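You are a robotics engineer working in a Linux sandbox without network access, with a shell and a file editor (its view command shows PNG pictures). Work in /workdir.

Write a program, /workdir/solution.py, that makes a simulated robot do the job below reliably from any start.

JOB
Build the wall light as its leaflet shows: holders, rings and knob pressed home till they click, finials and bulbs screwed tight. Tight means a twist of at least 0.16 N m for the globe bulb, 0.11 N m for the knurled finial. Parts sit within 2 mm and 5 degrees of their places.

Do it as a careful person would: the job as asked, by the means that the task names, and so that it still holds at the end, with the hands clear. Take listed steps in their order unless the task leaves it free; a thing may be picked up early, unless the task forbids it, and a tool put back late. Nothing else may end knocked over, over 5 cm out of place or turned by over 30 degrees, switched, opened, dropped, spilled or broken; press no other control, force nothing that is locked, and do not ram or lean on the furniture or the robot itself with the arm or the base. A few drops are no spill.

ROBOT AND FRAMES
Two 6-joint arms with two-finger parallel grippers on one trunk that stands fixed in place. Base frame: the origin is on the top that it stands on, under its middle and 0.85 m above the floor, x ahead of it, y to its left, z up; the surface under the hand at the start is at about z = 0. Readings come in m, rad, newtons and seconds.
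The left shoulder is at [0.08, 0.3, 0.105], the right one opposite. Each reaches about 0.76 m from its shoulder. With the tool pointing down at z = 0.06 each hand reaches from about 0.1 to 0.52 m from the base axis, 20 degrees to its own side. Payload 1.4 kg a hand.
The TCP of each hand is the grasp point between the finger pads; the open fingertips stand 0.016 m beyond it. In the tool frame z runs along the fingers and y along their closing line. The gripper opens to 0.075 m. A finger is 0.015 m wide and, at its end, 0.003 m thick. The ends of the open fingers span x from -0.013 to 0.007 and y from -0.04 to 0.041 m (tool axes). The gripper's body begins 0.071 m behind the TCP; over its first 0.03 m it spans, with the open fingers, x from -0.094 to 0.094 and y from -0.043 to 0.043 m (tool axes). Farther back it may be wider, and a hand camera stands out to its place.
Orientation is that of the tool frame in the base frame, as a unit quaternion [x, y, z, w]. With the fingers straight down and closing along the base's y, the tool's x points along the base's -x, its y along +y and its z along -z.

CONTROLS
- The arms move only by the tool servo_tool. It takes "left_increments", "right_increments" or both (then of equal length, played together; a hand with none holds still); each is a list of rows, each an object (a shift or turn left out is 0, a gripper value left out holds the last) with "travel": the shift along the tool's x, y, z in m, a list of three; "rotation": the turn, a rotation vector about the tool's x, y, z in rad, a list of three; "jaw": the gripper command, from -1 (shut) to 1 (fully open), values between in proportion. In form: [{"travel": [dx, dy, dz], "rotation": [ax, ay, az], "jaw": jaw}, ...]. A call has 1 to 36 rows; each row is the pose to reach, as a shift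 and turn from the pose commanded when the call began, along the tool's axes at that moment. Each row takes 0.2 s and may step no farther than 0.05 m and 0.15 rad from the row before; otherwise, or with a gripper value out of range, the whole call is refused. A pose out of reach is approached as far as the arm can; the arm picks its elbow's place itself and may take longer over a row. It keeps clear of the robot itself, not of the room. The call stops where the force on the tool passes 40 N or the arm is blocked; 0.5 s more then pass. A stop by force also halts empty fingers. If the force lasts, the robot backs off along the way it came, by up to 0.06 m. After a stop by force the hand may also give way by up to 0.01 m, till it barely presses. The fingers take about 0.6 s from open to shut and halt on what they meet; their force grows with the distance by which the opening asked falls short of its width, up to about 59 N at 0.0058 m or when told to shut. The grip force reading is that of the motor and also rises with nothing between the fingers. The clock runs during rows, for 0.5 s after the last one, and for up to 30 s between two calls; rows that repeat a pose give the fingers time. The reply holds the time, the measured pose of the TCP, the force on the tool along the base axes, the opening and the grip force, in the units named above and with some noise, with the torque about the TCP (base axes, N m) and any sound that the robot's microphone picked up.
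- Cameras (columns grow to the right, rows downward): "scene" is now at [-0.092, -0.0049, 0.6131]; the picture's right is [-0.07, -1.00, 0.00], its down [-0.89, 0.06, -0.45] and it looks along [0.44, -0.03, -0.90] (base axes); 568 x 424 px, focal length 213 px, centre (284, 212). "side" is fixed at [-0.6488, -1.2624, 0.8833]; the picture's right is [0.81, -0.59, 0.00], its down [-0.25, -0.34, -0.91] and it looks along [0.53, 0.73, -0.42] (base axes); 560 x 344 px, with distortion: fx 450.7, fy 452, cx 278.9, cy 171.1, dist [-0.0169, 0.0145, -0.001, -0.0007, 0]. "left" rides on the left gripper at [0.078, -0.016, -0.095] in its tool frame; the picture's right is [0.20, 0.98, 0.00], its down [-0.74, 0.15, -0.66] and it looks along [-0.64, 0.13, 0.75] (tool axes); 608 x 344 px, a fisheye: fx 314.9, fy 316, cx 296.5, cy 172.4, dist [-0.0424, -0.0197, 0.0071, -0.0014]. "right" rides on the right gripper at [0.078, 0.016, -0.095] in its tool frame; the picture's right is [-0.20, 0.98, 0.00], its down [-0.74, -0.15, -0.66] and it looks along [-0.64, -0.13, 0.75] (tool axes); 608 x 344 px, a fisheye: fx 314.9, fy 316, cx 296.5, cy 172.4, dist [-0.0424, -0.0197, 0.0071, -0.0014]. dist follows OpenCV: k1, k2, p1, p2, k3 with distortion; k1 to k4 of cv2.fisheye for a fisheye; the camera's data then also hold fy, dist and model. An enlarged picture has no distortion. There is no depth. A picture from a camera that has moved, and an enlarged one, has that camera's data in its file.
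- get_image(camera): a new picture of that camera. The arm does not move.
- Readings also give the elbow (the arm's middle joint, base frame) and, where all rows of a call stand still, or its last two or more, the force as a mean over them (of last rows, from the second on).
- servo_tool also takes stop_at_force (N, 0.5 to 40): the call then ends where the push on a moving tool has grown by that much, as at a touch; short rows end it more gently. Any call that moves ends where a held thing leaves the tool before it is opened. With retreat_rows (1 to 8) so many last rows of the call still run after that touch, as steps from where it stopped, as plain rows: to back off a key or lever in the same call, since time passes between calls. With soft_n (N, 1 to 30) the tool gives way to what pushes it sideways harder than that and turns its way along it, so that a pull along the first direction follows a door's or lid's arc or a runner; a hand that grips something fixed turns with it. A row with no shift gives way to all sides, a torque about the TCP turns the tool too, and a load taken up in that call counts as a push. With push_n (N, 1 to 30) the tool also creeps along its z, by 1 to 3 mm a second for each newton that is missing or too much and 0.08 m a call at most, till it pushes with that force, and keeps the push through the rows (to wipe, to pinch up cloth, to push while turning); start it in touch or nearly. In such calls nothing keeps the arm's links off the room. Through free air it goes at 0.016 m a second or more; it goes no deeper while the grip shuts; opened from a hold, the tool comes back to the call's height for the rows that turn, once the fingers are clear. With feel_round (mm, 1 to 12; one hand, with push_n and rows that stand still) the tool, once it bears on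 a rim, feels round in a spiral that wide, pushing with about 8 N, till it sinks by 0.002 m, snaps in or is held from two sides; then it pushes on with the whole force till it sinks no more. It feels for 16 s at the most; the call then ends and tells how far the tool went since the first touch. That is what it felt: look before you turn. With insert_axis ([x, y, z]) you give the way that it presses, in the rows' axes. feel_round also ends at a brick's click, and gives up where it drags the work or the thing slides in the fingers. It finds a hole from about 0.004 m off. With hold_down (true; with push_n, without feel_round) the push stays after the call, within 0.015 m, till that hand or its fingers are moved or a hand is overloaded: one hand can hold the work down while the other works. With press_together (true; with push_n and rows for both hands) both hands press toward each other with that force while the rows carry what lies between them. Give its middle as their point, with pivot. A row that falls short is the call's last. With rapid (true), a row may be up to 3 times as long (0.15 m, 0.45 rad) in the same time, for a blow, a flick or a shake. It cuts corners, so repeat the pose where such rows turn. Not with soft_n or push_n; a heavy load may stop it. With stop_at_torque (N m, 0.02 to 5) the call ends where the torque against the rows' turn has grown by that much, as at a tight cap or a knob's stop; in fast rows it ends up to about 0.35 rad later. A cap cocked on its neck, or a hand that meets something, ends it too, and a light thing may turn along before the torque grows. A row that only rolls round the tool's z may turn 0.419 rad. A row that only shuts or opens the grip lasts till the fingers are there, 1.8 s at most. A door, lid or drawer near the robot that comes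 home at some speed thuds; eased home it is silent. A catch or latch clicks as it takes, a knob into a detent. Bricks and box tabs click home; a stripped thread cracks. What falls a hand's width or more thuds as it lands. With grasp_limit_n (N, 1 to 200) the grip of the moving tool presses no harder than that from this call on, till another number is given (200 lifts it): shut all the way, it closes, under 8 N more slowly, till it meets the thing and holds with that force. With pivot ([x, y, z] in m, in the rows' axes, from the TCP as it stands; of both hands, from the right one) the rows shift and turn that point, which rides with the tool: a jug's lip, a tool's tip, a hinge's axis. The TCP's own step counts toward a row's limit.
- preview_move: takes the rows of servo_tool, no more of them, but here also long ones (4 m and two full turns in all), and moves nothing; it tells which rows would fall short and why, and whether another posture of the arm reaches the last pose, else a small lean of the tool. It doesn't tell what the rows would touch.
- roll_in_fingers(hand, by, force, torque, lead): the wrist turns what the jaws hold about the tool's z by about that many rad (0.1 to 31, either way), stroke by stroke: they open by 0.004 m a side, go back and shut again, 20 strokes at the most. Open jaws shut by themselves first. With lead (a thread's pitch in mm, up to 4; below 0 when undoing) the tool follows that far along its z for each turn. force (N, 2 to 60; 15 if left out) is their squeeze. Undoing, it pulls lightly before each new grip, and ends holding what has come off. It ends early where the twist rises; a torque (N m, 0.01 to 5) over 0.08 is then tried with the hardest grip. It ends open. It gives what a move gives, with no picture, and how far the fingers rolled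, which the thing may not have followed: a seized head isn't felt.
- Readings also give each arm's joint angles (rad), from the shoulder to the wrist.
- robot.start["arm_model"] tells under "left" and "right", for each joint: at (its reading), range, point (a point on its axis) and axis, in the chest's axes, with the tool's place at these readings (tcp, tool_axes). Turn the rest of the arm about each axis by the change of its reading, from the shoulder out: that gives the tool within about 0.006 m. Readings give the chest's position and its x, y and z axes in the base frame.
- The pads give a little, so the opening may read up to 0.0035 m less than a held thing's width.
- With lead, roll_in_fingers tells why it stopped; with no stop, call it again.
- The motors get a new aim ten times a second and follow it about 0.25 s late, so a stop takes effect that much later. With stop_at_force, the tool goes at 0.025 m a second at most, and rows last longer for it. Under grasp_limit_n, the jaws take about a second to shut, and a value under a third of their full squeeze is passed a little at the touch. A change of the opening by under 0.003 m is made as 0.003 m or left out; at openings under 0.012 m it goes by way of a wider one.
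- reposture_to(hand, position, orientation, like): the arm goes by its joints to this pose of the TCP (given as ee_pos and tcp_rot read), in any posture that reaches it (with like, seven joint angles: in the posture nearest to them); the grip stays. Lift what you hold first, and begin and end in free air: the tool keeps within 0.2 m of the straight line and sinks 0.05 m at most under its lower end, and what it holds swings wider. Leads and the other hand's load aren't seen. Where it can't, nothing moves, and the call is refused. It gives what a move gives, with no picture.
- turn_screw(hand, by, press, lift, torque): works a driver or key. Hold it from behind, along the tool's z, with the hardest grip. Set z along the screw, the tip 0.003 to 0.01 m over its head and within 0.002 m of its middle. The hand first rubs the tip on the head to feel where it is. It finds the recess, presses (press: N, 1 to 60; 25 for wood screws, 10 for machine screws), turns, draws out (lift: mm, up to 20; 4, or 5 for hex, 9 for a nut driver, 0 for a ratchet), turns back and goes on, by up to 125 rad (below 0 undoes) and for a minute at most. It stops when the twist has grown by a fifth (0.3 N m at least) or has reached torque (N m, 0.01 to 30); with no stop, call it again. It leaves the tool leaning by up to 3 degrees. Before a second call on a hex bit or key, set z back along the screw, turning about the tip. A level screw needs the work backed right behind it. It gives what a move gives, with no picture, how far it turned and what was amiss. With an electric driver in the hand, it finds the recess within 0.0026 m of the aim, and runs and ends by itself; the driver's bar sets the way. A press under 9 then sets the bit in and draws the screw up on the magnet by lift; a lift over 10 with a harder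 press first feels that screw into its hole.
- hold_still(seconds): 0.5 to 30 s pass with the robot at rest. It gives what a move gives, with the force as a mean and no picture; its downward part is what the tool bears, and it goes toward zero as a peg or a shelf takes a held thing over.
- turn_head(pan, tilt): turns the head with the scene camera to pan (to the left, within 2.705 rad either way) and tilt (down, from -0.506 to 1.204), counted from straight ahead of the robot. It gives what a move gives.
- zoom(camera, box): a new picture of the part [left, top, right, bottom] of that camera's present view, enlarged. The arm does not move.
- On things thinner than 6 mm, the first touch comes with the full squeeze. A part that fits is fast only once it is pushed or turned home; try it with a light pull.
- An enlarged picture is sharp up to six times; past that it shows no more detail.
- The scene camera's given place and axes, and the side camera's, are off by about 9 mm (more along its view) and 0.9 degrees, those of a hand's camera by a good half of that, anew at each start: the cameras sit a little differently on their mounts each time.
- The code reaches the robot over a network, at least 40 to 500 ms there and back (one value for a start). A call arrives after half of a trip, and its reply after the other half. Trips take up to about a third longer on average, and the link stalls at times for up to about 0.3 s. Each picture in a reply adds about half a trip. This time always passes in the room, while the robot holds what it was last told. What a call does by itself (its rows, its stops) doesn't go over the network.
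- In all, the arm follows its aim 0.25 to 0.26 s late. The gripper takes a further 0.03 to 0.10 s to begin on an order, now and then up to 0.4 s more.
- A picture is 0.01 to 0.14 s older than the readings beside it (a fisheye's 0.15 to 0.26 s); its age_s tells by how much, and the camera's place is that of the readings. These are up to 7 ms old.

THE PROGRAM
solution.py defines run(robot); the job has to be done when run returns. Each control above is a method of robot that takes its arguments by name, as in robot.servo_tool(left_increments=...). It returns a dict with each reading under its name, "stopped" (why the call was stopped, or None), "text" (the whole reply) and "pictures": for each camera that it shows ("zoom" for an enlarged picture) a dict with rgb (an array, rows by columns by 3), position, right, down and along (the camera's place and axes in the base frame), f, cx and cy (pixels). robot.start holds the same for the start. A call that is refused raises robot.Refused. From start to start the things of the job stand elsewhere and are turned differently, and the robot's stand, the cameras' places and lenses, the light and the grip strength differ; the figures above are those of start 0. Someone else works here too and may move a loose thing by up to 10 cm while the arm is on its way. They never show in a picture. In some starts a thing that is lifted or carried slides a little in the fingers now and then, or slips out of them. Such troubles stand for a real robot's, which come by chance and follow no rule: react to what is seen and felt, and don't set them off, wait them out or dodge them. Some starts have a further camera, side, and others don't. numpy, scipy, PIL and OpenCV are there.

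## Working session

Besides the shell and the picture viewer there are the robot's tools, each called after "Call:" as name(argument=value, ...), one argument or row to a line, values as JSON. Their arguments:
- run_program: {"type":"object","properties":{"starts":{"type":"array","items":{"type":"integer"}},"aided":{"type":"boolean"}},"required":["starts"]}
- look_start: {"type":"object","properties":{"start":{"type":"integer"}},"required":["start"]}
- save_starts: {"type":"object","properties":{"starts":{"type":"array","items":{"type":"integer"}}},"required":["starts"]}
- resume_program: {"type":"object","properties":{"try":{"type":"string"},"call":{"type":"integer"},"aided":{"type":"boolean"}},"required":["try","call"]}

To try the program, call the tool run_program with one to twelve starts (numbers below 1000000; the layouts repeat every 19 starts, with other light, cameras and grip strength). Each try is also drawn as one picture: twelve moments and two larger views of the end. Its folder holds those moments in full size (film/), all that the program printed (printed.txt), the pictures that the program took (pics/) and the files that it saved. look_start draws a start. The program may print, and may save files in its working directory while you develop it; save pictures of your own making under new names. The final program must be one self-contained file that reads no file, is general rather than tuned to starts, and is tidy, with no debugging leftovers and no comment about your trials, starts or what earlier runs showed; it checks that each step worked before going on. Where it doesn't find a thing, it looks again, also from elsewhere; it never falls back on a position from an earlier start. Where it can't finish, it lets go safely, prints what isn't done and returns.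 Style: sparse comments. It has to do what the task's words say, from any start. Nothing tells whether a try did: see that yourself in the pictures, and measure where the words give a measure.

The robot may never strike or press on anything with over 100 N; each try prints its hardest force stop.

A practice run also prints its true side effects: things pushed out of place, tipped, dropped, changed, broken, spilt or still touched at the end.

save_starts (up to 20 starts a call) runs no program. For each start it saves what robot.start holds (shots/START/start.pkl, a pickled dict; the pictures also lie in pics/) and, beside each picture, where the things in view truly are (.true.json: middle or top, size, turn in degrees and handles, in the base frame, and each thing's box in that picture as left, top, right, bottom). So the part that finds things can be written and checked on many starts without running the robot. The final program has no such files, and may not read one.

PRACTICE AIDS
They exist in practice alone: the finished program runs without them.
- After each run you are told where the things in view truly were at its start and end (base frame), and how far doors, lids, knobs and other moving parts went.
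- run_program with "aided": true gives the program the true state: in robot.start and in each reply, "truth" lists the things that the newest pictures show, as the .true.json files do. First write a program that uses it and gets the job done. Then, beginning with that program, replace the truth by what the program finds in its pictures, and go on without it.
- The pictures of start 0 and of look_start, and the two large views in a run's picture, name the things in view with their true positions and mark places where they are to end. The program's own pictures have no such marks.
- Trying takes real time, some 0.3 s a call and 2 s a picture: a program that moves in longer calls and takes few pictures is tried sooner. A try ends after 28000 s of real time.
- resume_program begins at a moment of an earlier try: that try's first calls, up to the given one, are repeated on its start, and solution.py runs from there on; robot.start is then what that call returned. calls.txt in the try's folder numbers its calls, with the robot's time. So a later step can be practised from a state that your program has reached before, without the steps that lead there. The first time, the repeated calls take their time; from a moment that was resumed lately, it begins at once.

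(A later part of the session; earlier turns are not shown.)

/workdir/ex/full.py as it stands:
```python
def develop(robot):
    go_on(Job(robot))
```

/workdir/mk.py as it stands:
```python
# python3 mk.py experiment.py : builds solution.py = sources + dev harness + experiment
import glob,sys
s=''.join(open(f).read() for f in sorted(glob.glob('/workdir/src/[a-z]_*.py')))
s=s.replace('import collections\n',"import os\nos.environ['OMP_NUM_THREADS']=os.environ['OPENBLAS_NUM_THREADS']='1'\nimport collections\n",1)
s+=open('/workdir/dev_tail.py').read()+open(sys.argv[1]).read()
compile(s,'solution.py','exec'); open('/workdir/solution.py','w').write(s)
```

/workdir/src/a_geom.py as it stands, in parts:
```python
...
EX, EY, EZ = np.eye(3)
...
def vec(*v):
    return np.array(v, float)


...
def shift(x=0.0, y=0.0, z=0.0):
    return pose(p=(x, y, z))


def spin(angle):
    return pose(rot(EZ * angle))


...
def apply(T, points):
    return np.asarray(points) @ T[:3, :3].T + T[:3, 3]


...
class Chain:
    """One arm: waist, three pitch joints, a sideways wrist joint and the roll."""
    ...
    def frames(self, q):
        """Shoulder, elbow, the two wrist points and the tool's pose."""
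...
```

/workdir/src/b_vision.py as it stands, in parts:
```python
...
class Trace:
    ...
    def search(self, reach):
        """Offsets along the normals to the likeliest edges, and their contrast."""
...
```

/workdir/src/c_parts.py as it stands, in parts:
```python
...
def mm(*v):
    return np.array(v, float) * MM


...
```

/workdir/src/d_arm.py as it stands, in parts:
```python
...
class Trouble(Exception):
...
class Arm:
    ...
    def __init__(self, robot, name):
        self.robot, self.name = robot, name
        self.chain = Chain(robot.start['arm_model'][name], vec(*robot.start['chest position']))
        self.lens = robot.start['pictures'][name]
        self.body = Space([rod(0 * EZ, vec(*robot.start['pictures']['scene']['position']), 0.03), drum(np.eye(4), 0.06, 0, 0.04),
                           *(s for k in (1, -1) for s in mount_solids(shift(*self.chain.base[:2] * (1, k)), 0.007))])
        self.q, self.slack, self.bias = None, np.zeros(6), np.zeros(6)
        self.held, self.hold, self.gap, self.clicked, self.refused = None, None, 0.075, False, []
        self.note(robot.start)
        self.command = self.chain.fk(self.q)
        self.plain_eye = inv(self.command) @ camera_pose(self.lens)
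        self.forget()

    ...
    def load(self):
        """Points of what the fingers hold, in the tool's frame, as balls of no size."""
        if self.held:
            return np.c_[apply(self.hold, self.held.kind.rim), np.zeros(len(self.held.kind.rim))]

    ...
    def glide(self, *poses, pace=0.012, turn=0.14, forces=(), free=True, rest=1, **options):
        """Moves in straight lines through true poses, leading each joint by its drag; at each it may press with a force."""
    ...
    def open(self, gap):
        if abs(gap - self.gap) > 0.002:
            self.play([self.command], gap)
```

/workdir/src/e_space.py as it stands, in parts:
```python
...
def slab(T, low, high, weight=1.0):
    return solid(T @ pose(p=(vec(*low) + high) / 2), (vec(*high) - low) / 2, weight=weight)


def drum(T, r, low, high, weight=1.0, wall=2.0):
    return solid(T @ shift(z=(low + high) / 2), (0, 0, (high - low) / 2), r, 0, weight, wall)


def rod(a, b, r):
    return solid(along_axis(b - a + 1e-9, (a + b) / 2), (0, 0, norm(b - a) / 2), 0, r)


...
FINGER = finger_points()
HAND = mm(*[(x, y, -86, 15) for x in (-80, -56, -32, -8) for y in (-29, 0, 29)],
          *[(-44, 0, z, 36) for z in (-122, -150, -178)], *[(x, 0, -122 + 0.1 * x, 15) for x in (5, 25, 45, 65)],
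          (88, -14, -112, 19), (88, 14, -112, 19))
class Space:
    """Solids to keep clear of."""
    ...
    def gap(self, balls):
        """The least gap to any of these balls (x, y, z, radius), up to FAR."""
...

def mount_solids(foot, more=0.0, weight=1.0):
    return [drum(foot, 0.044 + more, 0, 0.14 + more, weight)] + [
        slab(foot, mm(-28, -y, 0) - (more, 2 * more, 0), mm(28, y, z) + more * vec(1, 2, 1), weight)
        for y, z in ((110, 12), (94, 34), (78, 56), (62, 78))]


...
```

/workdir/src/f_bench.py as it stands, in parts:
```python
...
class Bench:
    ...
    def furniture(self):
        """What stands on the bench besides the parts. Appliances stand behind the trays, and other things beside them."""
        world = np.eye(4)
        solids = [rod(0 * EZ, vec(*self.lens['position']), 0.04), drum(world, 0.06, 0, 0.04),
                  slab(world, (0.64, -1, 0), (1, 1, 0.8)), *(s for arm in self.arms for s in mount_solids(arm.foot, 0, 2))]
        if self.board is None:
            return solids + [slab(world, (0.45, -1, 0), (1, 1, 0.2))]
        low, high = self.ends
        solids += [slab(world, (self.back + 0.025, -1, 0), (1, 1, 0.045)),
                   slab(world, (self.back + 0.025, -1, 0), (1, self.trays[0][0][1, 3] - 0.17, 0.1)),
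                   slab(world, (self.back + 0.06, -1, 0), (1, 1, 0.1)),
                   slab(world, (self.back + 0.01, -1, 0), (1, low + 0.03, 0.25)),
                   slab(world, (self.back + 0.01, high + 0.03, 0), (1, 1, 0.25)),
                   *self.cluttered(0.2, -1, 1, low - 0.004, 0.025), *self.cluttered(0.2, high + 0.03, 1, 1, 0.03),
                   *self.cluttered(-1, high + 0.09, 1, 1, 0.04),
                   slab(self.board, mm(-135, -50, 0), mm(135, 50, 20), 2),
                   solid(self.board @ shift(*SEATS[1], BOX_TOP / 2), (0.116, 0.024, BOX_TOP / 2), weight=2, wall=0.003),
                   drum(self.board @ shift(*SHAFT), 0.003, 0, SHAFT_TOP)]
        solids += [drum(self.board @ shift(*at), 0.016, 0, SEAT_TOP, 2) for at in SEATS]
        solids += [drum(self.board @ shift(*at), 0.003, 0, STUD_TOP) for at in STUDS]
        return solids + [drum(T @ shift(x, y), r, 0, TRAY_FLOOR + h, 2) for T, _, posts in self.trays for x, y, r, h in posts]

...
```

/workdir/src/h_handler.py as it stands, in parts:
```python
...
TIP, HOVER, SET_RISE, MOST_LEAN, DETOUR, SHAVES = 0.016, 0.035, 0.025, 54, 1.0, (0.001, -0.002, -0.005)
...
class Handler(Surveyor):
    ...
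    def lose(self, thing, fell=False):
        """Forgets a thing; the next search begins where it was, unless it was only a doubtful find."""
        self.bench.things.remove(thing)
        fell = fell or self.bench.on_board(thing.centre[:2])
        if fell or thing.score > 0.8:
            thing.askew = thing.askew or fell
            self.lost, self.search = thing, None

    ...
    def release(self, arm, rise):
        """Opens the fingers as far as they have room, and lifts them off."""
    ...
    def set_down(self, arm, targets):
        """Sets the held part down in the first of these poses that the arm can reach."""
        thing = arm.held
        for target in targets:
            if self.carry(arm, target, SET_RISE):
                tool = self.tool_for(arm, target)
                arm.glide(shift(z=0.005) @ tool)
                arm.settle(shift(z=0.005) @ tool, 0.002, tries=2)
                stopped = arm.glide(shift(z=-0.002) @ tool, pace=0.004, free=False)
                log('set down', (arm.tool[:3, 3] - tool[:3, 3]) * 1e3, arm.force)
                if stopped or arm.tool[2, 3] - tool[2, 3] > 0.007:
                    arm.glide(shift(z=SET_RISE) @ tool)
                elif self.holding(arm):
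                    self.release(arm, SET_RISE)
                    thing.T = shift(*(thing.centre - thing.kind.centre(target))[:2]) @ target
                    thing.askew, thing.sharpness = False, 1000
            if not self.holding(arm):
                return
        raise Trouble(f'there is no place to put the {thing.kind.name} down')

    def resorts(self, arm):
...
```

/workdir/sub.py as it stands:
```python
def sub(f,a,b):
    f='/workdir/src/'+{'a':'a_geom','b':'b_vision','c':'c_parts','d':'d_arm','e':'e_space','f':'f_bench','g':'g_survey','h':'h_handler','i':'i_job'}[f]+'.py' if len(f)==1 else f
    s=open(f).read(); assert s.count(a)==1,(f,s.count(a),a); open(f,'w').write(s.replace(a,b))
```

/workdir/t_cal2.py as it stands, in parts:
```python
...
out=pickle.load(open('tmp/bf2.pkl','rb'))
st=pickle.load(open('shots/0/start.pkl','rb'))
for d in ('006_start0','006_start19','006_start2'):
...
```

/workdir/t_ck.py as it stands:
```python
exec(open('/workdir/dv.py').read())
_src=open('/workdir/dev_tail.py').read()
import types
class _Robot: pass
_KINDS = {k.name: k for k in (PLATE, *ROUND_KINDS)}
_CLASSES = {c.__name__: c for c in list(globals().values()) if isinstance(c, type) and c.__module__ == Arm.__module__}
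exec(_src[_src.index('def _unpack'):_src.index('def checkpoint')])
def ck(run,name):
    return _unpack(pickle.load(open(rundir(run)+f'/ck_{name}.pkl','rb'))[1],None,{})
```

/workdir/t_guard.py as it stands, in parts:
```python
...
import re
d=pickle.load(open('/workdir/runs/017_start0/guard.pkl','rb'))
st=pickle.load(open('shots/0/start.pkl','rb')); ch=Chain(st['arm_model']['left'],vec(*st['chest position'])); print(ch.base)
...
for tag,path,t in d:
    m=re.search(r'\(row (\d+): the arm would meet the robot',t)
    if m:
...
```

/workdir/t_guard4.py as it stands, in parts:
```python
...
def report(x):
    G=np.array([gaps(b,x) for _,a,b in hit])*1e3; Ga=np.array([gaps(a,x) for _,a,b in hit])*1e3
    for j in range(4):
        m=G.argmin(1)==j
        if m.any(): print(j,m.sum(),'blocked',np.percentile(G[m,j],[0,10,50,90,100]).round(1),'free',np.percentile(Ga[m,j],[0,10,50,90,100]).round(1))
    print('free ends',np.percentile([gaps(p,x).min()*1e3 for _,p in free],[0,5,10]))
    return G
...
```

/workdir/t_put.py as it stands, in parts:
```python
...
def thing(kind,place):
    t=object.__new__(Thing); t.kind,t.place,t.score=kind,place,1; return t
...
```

```bash
cd /workdir && cat > t_guard5.py <<'E'
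exec(open('dv.py').read())
import re
st=pickle.load(open('shots/0/start.pkl','rb')); ch=Chain(st['arm_model']['left'],vec(*st['chest position'])); cam=vec(*st['pictures']['scene']['position'])
H=HAND[:-1].copy(); H[-1,1]=-.016
def parts(q,opening=.075):
    sh,el,wr,c,T=ch.frames(q); tips=FINGER+(0,opening/2,0,0)
    balls=np.r_[H,tips,tips*(1,-1,1,1)]; balls[:,:3]=apply(T,balls[:,:3])
    return balls,sh,el,q
hit=[];free=[]
d=[(r[0],r[1],r[2],1,7) for r in pickle.load(open('runs/017_start0/guard.pkl','rb')) if r[0]!='wrist']+[('cam',r[3],r[4],5,0) for r in pickle.load(open('runs/041_start56/guard.pkl','rb'))]
for tag,path,t,o,k0 in d:
    m=re.search(r'\(row (\d+): the arm would meet the robot',t)
    if m:
        k=int(m.group(1))-o
        if k>k0: hit.append((tag,parts(path[k-1]),parts(path[k])))
    elif 'every' in t: free.append((tag,parts(path[-1])))
foot=shift(*ch.base[:2])
def sp(s):
    S=Space(s); S.FAR=1; S.low-=1; S.high+=1; return S
def gaps(P,x):
    b,sh,el,q=P
    hx,hy,h,rd,hd,ru,rp,rb,hb,fw=x
    return np.array([sp([slab(foot,(-hx,-hy,0),(hx,hy,h))]).gap(b),
      sp([drum(foot@spin(-ch.side*q[0])@shift(x=fw),rd,0,hd)]).gap(b),
      sp([rod(0*EZ,cam,rp),drum(np.eye(4),rb,0,hb)]).gap(b), sp([rod(sh,el,ru)]).gap(b)])
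def report(x):
    G=np.array([gaps(b,x) for _,a,b in hit])*1e3; Ga=np.array([gaps(a,x) for _,a,b in hit])*1e3
    for j in range(4):
        m=G.argmin(1)==j
        if m.any(): print(j,m.sum(),'blocked',np.percentile(G[m,j],[0,10,50,90,100]).round(1),'free',np.percentile(Ga[m,j],[0,10,50,90,100]).round(1))
    print('free ends',np.percentile([gaps(p,x).min()*1e3 for _,p in free],[0,2,5,10]))
    return G
def loss(x):
    gb=np.array([gaps(b,x).min() for _,a,b in hit])*1e3; ga=np.array([gaps(a,x).min() for _,a,b in hit]+[gaps(p,x).min() for _,p in free])*1e3
    return (np.sum(np.minimum(np.maximum(gb,0),15)**2*4)+np.sum(np.minimum(np.maximum(-ga,0),25)**2))/len(hit)
x=np.array([.036,.1,.052,.051,.147,.03,.03,.06,.04,0]); best=loss(x); print(best); report(x)
for step in (.004,.002,.001):
  for it in range(3):
    for i in range(len(x)):
        for s in (step,-step):
            y=x.copy(); y[i]+=s; l=loss(y)
            if l<best-1e-6: x,best=y,l; break
print(x.round(3),best); G=report(x)
E
timeout 560 python3 t_guard5.py
```

```text
69.74616108500283
0 45 blocked [-11.8  -5.1  -1.2   4.7  10. ] free [-6.9 -1.7  2.7  8.8 15.4]
1 101 blocked [-16.4  -9.4  -3.4   3.3   8.3] free [-12.8  -5.9   0.6   7.4  14.6]
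2 21 blocked [-32.1 -28.1 -13.9   1.7  66.2] free [-29.6 -27.  -12.7  -1.3  67.4]
3 24 blocked [-5.6 -3.7  0.3  5.8 12.4] free [-2.3 -1.3  3.3 10.  14.8]
free ends [-20.564   -7.0918  -1.171    1.5675]
[0.033 0.101 0.056 0.051 0.135 0.038 0.02  0.06  0.04  0.002] 37.304324634931824
0 40 blocked [-11.   -8.3  -2.9   2.2   5.6] free [-7.9 -4.5  0.3  6.3 11.4]
1 68 blocked [-15.1  -7.3  -4.2   0.3   3.9] free [-10.6  -3.3   0.    5.6   9.4]
2 21 blocked [-22.1 -18.1  -3.9  11.7  76.2] free [-19.6 -17.   -2.7   8.7  77.4]
3 62 blocked [-13.6 -10.2  -4.1   2.    5.6] free [-10.3  -7.7   0.2   5.5  10.7]
free ends [-10.564   -3.0117   0.0406   3.4086]
```

```bash
cd /workdir && cat sub.py pl.sh; cat t_plan.py | head -60; python3 - <<'E'
exec(open('/workdir/sub.py').read())
sub('e','''def mount_solids(foot, more=0.0, weight=1.0):
    return [drum(foot, 0.044 + more, 0, 0.14 + more, weight)] + [
        slab(foot, mm(-28, -y, 0) - (more, 2 * more, 0), mm(28, y, z) + more * vec(1, 2, 1), weight)
        for y, z in ((110, 12), (94, 34), (78, 56), (62, 78))]
''','''def mount_solids(foot):
    return [drum(foot, 0.05, 0, 0.14), slab(foot, mm(-35, -101, 0), mm(35, 101, 55))]
''')
sub('d',"mount_solids(shift(*self.chain.base[:2] * (1, k)), 0.007)","mount_solids(shift(*self.chain.base[:2] * (1, k)))")
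sub('f',"mount_solids(arm.foot, 0, 2)","mount_solids(arm.foot)")
E
time bash pl.sh holder
```

```text
def sub(f,a,b):
    f='/workdir/src/'+{'a':'a_geom','b':'b_vision','c':'c_parts','d':'d_arm','e':'e_space','f':'f_bench','g':'g_survey','h':'h_handler','i':'i_job'}[f]+'.py' if len(f)==1 else f
    s=open(f).read(); assert s.count(a)==1,(f,s.count(a),a); open(f,'w').write(s.replace(a,b))
export OMP_NUM_THREADS=1 OPENBLAS_NUM_THREADS=1
timeout 560 python3 t_plan.py 0,1,2,3,4,5,6,7,8,9 $1 > tmp/p1.txt 2>&1 &
timeout 560 python3 t_plan.py 17,10,11,12,13,14,15,16,18 $1 > tmp/p2.txt 2>&1; wait; cat tmp/p1.txt tmp/p2.txt
exec(open('/workdir/t_ck.py').read())
def load(L):
    job=ck(f'31:{19+L}' if L<10 else f'32:{19+L}','survey')
    st=pickle.load(open(f'shots/{L}/start.pkl','rb'))
    for a in job.arms:
        a.refused=[]; a.body=Space([rod(0*EZ,vec(*st['pictures']['scene']['position']),.03),drum(np.eye(4),.06,0,.04),*(s for k in (1,-1) for s in mount_solids(shift(*a.chain.base[:2]*(1,k)),.007))])
    for t in job.bench.things: t.askew=False
    return job
def simulate(job,verbose=True,kinds=None):
    b=job.bench; out=[]
    for k in (PLATE,*ROUND_KINDS):
        r=sorted(b.loose(k),key=lambda t:-t.score)
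        if k is KNOB: r[0].T=KNOB.resting(r[0].centre[:2],b.floor(r[0].centre[:2]))
        for t in r[k.count:]: b.things.remove(t)
        if len([t for t in r if t.likely])<k.count: out.append('MISSING '+k.name)
    for step in STEPS:
        for at in step.places:
            place=shift(*at,step.height); target=b.board@place; rise=step.entry-step.height+.014; s=''
            for n in range(6):
                things=b.loose(step.kind)
                if not things: break
                t0=time.time()
                try: p=job.choose(things,target,rise,step.lean) if kinds is None or step.kind.name in kinds else 0
                except Trouble as e: p=None; s+=str(e)
                if not p:
                    if p is None: out.append('NOPLAN %s %s %s'%(step.kind.name,s,[(t.centre*1e3).round().astype(int).tolist() for t in things]))
                    things[0].place=place; break
                s+=' %s%d:%.1f%s%s'%(p.arm.name[0],round(math.atan2(p.clasp[0,2],-p.clasp[2,2])/RAD),p.cost,'' if job.least>0 else '(%d)'%(job.least*1e3),'[%ds]'%(time.time()-t0) if time.time()-t0>8 else '')
                if p.target is target: p.thing.place=place; break
                p.thing.T=p.target; p.thing.score=max(p.thing.score,.8)
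            else: out.append('LOOP '+step.kind.name+s); things[0].place=place
            b.move_board(b.board)
            if s and p and (n>1 or '(' in s or '[' in s or p.cost>2 or 'r' in s and n): out.append(step.kind.name[:3]+s)
    return out
if __name__=='__main__' and sys.argv[0].endswith('t_plan.py'):
    for L in map(int,sys.argv[1].split(',')):
        t0=time.time(); o=simulate(load(L),kinds=sys.argv[2].split(',') if len(sys.argv)>2 else None); print('L%d %ds'%(L,time.time()-t0),' | '.join(o),flush=True)
Traceback (most recent call last):
  File "/workdir/t_plan.py", line 37, in <module>
    t0=time.time(); o=simulate(load(L),kinds=sys.argv[2].split(',') if len(sys.argv)>2 else None); print('L%d %ds'%(L,time.time()-t0),' | '.join(o),flush=True)
                               ~~~~^^^
  File "/workdir/t_plan.py", line 6, in load
    a.refused=[]; a.body=Space([rod(0*EZ,vec(*st['pictures']['scene']['position']),.03),drum(np.eye(4),.06,0,.04),*(s for k in (1,-1) for s in mount_solids(shift(*a.chain.base[:2]*(1,k)),.007))])
                               ^^^^^^^^^^^^^^^^^^^^^^^^^^^^^^^^^^^^^^^^^^^^^^^^^^^^^^^^^^^^^^^^^^^^^^^^^^^^^^^^^^^^^^^^^^^^^^^^^^^^^^^^^^^^^^^^^^^^^^^^^^^^^^^^^^^^^^^^^^^^^^^^^^^^^^^^^^^^^^^^^^^
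  File "/workdir/t_plan.py", line 6, in <genexpr>
    a.refused=[]; a.body=Space([rod(0*EZ,vec(*st['pictures']['scene']['position']),.03),drum(np.eye(4),.06,0,.04),*(s for k in (1,-1) for s in mount_solids(shift(*a.chain.base[:2]*(1,k)),.007))])
                                                                                                                                               ~~~~~~~~~~~~^^^^^^^^^^^^^^^^^^^^^^^^^^^^^^^^^^^^^
TypeError: mount_solids() takes 1 positional argument but 2 were given
Traceback (most recent call last):
  File "/workdir/t_plan.py", line 37, in <module>
    t0=time.time(); o=simulate(load(L),kinds=sys.argv[2].split(',') if len(sys.argv)>2 else None); print('L%d %ds'%(L,time.time()-t0),' | '.join(o),flush=True)
                               ~~~~^^^
  File "/workdir/t_plan.py", line 6, in load
    a.refused=[]; a.body=Space([rod(0*EZ,vec(*st['pictures']['scene']['position']),.03),drum(np.eye(4),.06,0,.04),*(s for k in (1,-1) for s in mount_solids(shift(*a.chain.base[:2]*(1,k)),.007))])
                               ^^^^^^^^^^^^^^^^^^^^^^^^^^^^^^^^^^^^^^^^^^^^^^^^^^^^^^^^^^^^^^^^^^^^^^^^^^^^^^^^^^^^^^^^^^^^^^^^^^^^^^^^^^^^^^^^^^^^^^^^^^^^^^^^^^^^^^^^^^^^^^^^^^^^^^^^^^^^^^^^^^^
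  File "/workdir/t_plan.py", line 6, in <genexpr>
    a.refused=[]; a.body=Space([rod(0*EZ,vec(*st['pictures']['scene']['position']),.03),drum(np.eye(4),.06,0,.04),*(s for k in (1,-1) for s in mount_solids(shift(*a.chain.base[:2]*(1,k)),.007))])
                                                                                                                                               ~~~~~~~~~~~~^^^^^^^^^^^^^^^^^^^^^^^^^^^^^^^^^^^^^
TypeError: mount_solids() takes 1 positional argument but 2 were given
real	0m0.607s
user	0m0.917s
sys	0m0.127s
```

```bash
cd /workdir && sed -i 's/(1,k)),.007))/(1,k))))/' t_plan.py && time bash pl.sh ""
```

```text
L0 63s hol l-102:4.1[10s] r54:2.4 l0:0.1 | hol l-90:4.4 l54:2.3 r0:0.0 | fin l-42:2.7 r0:0.1 | bul r-18:3.6 | bul r78:4.0 r42:1.4
L1 71s hol l-90:3.6 l-48:2.3 l0:0.0 | hol l-90:4.1 l-48:2.2 l0:0.0 | bul l96:4.3[11s] l30:1.3 | bul r120:5.0[12s] l36:1.3
L2 54s hol l84:3.9[8s] l54:2.3 l0:0.0 | hol l84:5.0 l-48:2.8 l0:0.1 | fin l-84:4.4 l-42:2.3 l0:0.0 | bul r54:3.4 | bul r-18:3.6
L3 59s hol l-96:3.6 l-48:2.3 l0:0.0 | bul r120:3.4[13s] l36:1.4 | bul r-42:4.2 l30:1.2
L4 57s fin l-84:4.6 l-42:2.2 l0:0.0 | rin l12:2.0 | bul l90:2.8[12s] l36:1.3 | bul l-102:3.3[9s] l30:1.3
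L5 57s hol l84:3.8[8s] l-48:2.4 l0:0.0 | fin l84:4.0 l54:2.4 l0:0.1 | rin r18:2.2 | kno l36:2.2
L6 70s hol l-90:3.4 l-48:2.2 l0:0.0 | hol l90:4.2 l54:2.3 l0:0.0 | fin l-72:4.9 l-42:2.2 l0:0.0 | bul l-12:3.5 | bul l-72:3.9[10s] l30:1.3 | bul r-90:4.0[9s] l30:1.3
L7 76s hol l84:3.8 l-48:2.4 l0:0.0 | fin l90:3.9 l54:2.3 l0:0.0 | fin l-90:4.2 l-42:2.3 l0:0.0 | bul l66:3.8[13s] l30:1.2 | bul r66:4.5 l36:1.4
L17 74s hol l-90:3.6[8s] l-48:2.2 l0:0.0 | hol l60:4.7(-2) l0:0.0 | pla l0:1.5(-2) | fin l-84:3.5[9s] l-42:2.3 l0:0.0 | bul r-54:4.5 l30:1.2
L10 50s hol l90:3.8 l-48:2.4 l0:0.0 | fin l84:4.1 l54:2.4 l0:0.1 | fin l90:6.8(-2) l-42:2.3 l0:0.1 | bul l-24:3.2 | kno l-24:2.7
L11 39s rin l24:2.3 | bul r48:2.2
L12 56s hol l84:4.1 l-48:2.4 l0:0.0 | rin l24:2.4 | bul r-96:4.1[9s] l30:1.3 | bul r72:5.5(-2)[9s] l36:1.3
L13 69s MISSING finial | hol l-90:3.6[8s] l-42:2.3 l0:0.0 | hol l84:3.9 l54:2.4 l0:0.0 | fin l-84:3.7 l-42:2.2 l0:0.0 | fin l78:5.7 l54:2.3 l0:0.0 | rin r24:2.3 | bul r-90:4.2[11s] l30:1.3
L14 53s fin l-66:5.7 l-42:2.3 l0:0.0
L15 68s hol l-48:4.0[17s] l0:0.1 | hol l90:4.6[16s] l-42:2.5 l0:0.1 | rin r6:1.8[8s] | rin r18:2.1 | rin r18:2.2 | kno l-18:2.2
L16 40s hol l84:3.8 l-48:2.4 l0:0.0 | NOPLAN plate  [[424, 278, 11]] | bul l-12:3.1 | kno l42:2.8
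L18 49s hol l84:3.8 l-48:2.4 l0:0.0 | fin l78:4.1 l54:2.3 l0:0.0 | bul r72:4.0 l30:1.3
real	9m20.026s
user	17m34.270s
sys	0m0.255s
```

```bash
cd /workdir && cp -r src tmp/src_bak7 && python3 - <<'E'
exec(open('/workdir/sub.py').read())
sub('h','''        """Sets the held part down in the first of these poses that the arm can reach."""''','''        """Sets the held part down in the first of these poses that the arm can reach, else on whatever is below it."""''')
sub('h','''        raise Trouble(f'there is no place to put the {thing.kind.name} down')
''','''        any(arm.glide(shift(z=-0.025) @ arm.tool, free=False, stop_at_force=7) for _ in range(12))
        self.release(arm, SET_RISE)
        self.lose(thing, fell=True)
''')
E
python3 mk.py ex/full.py
```

```text
(no output)
```

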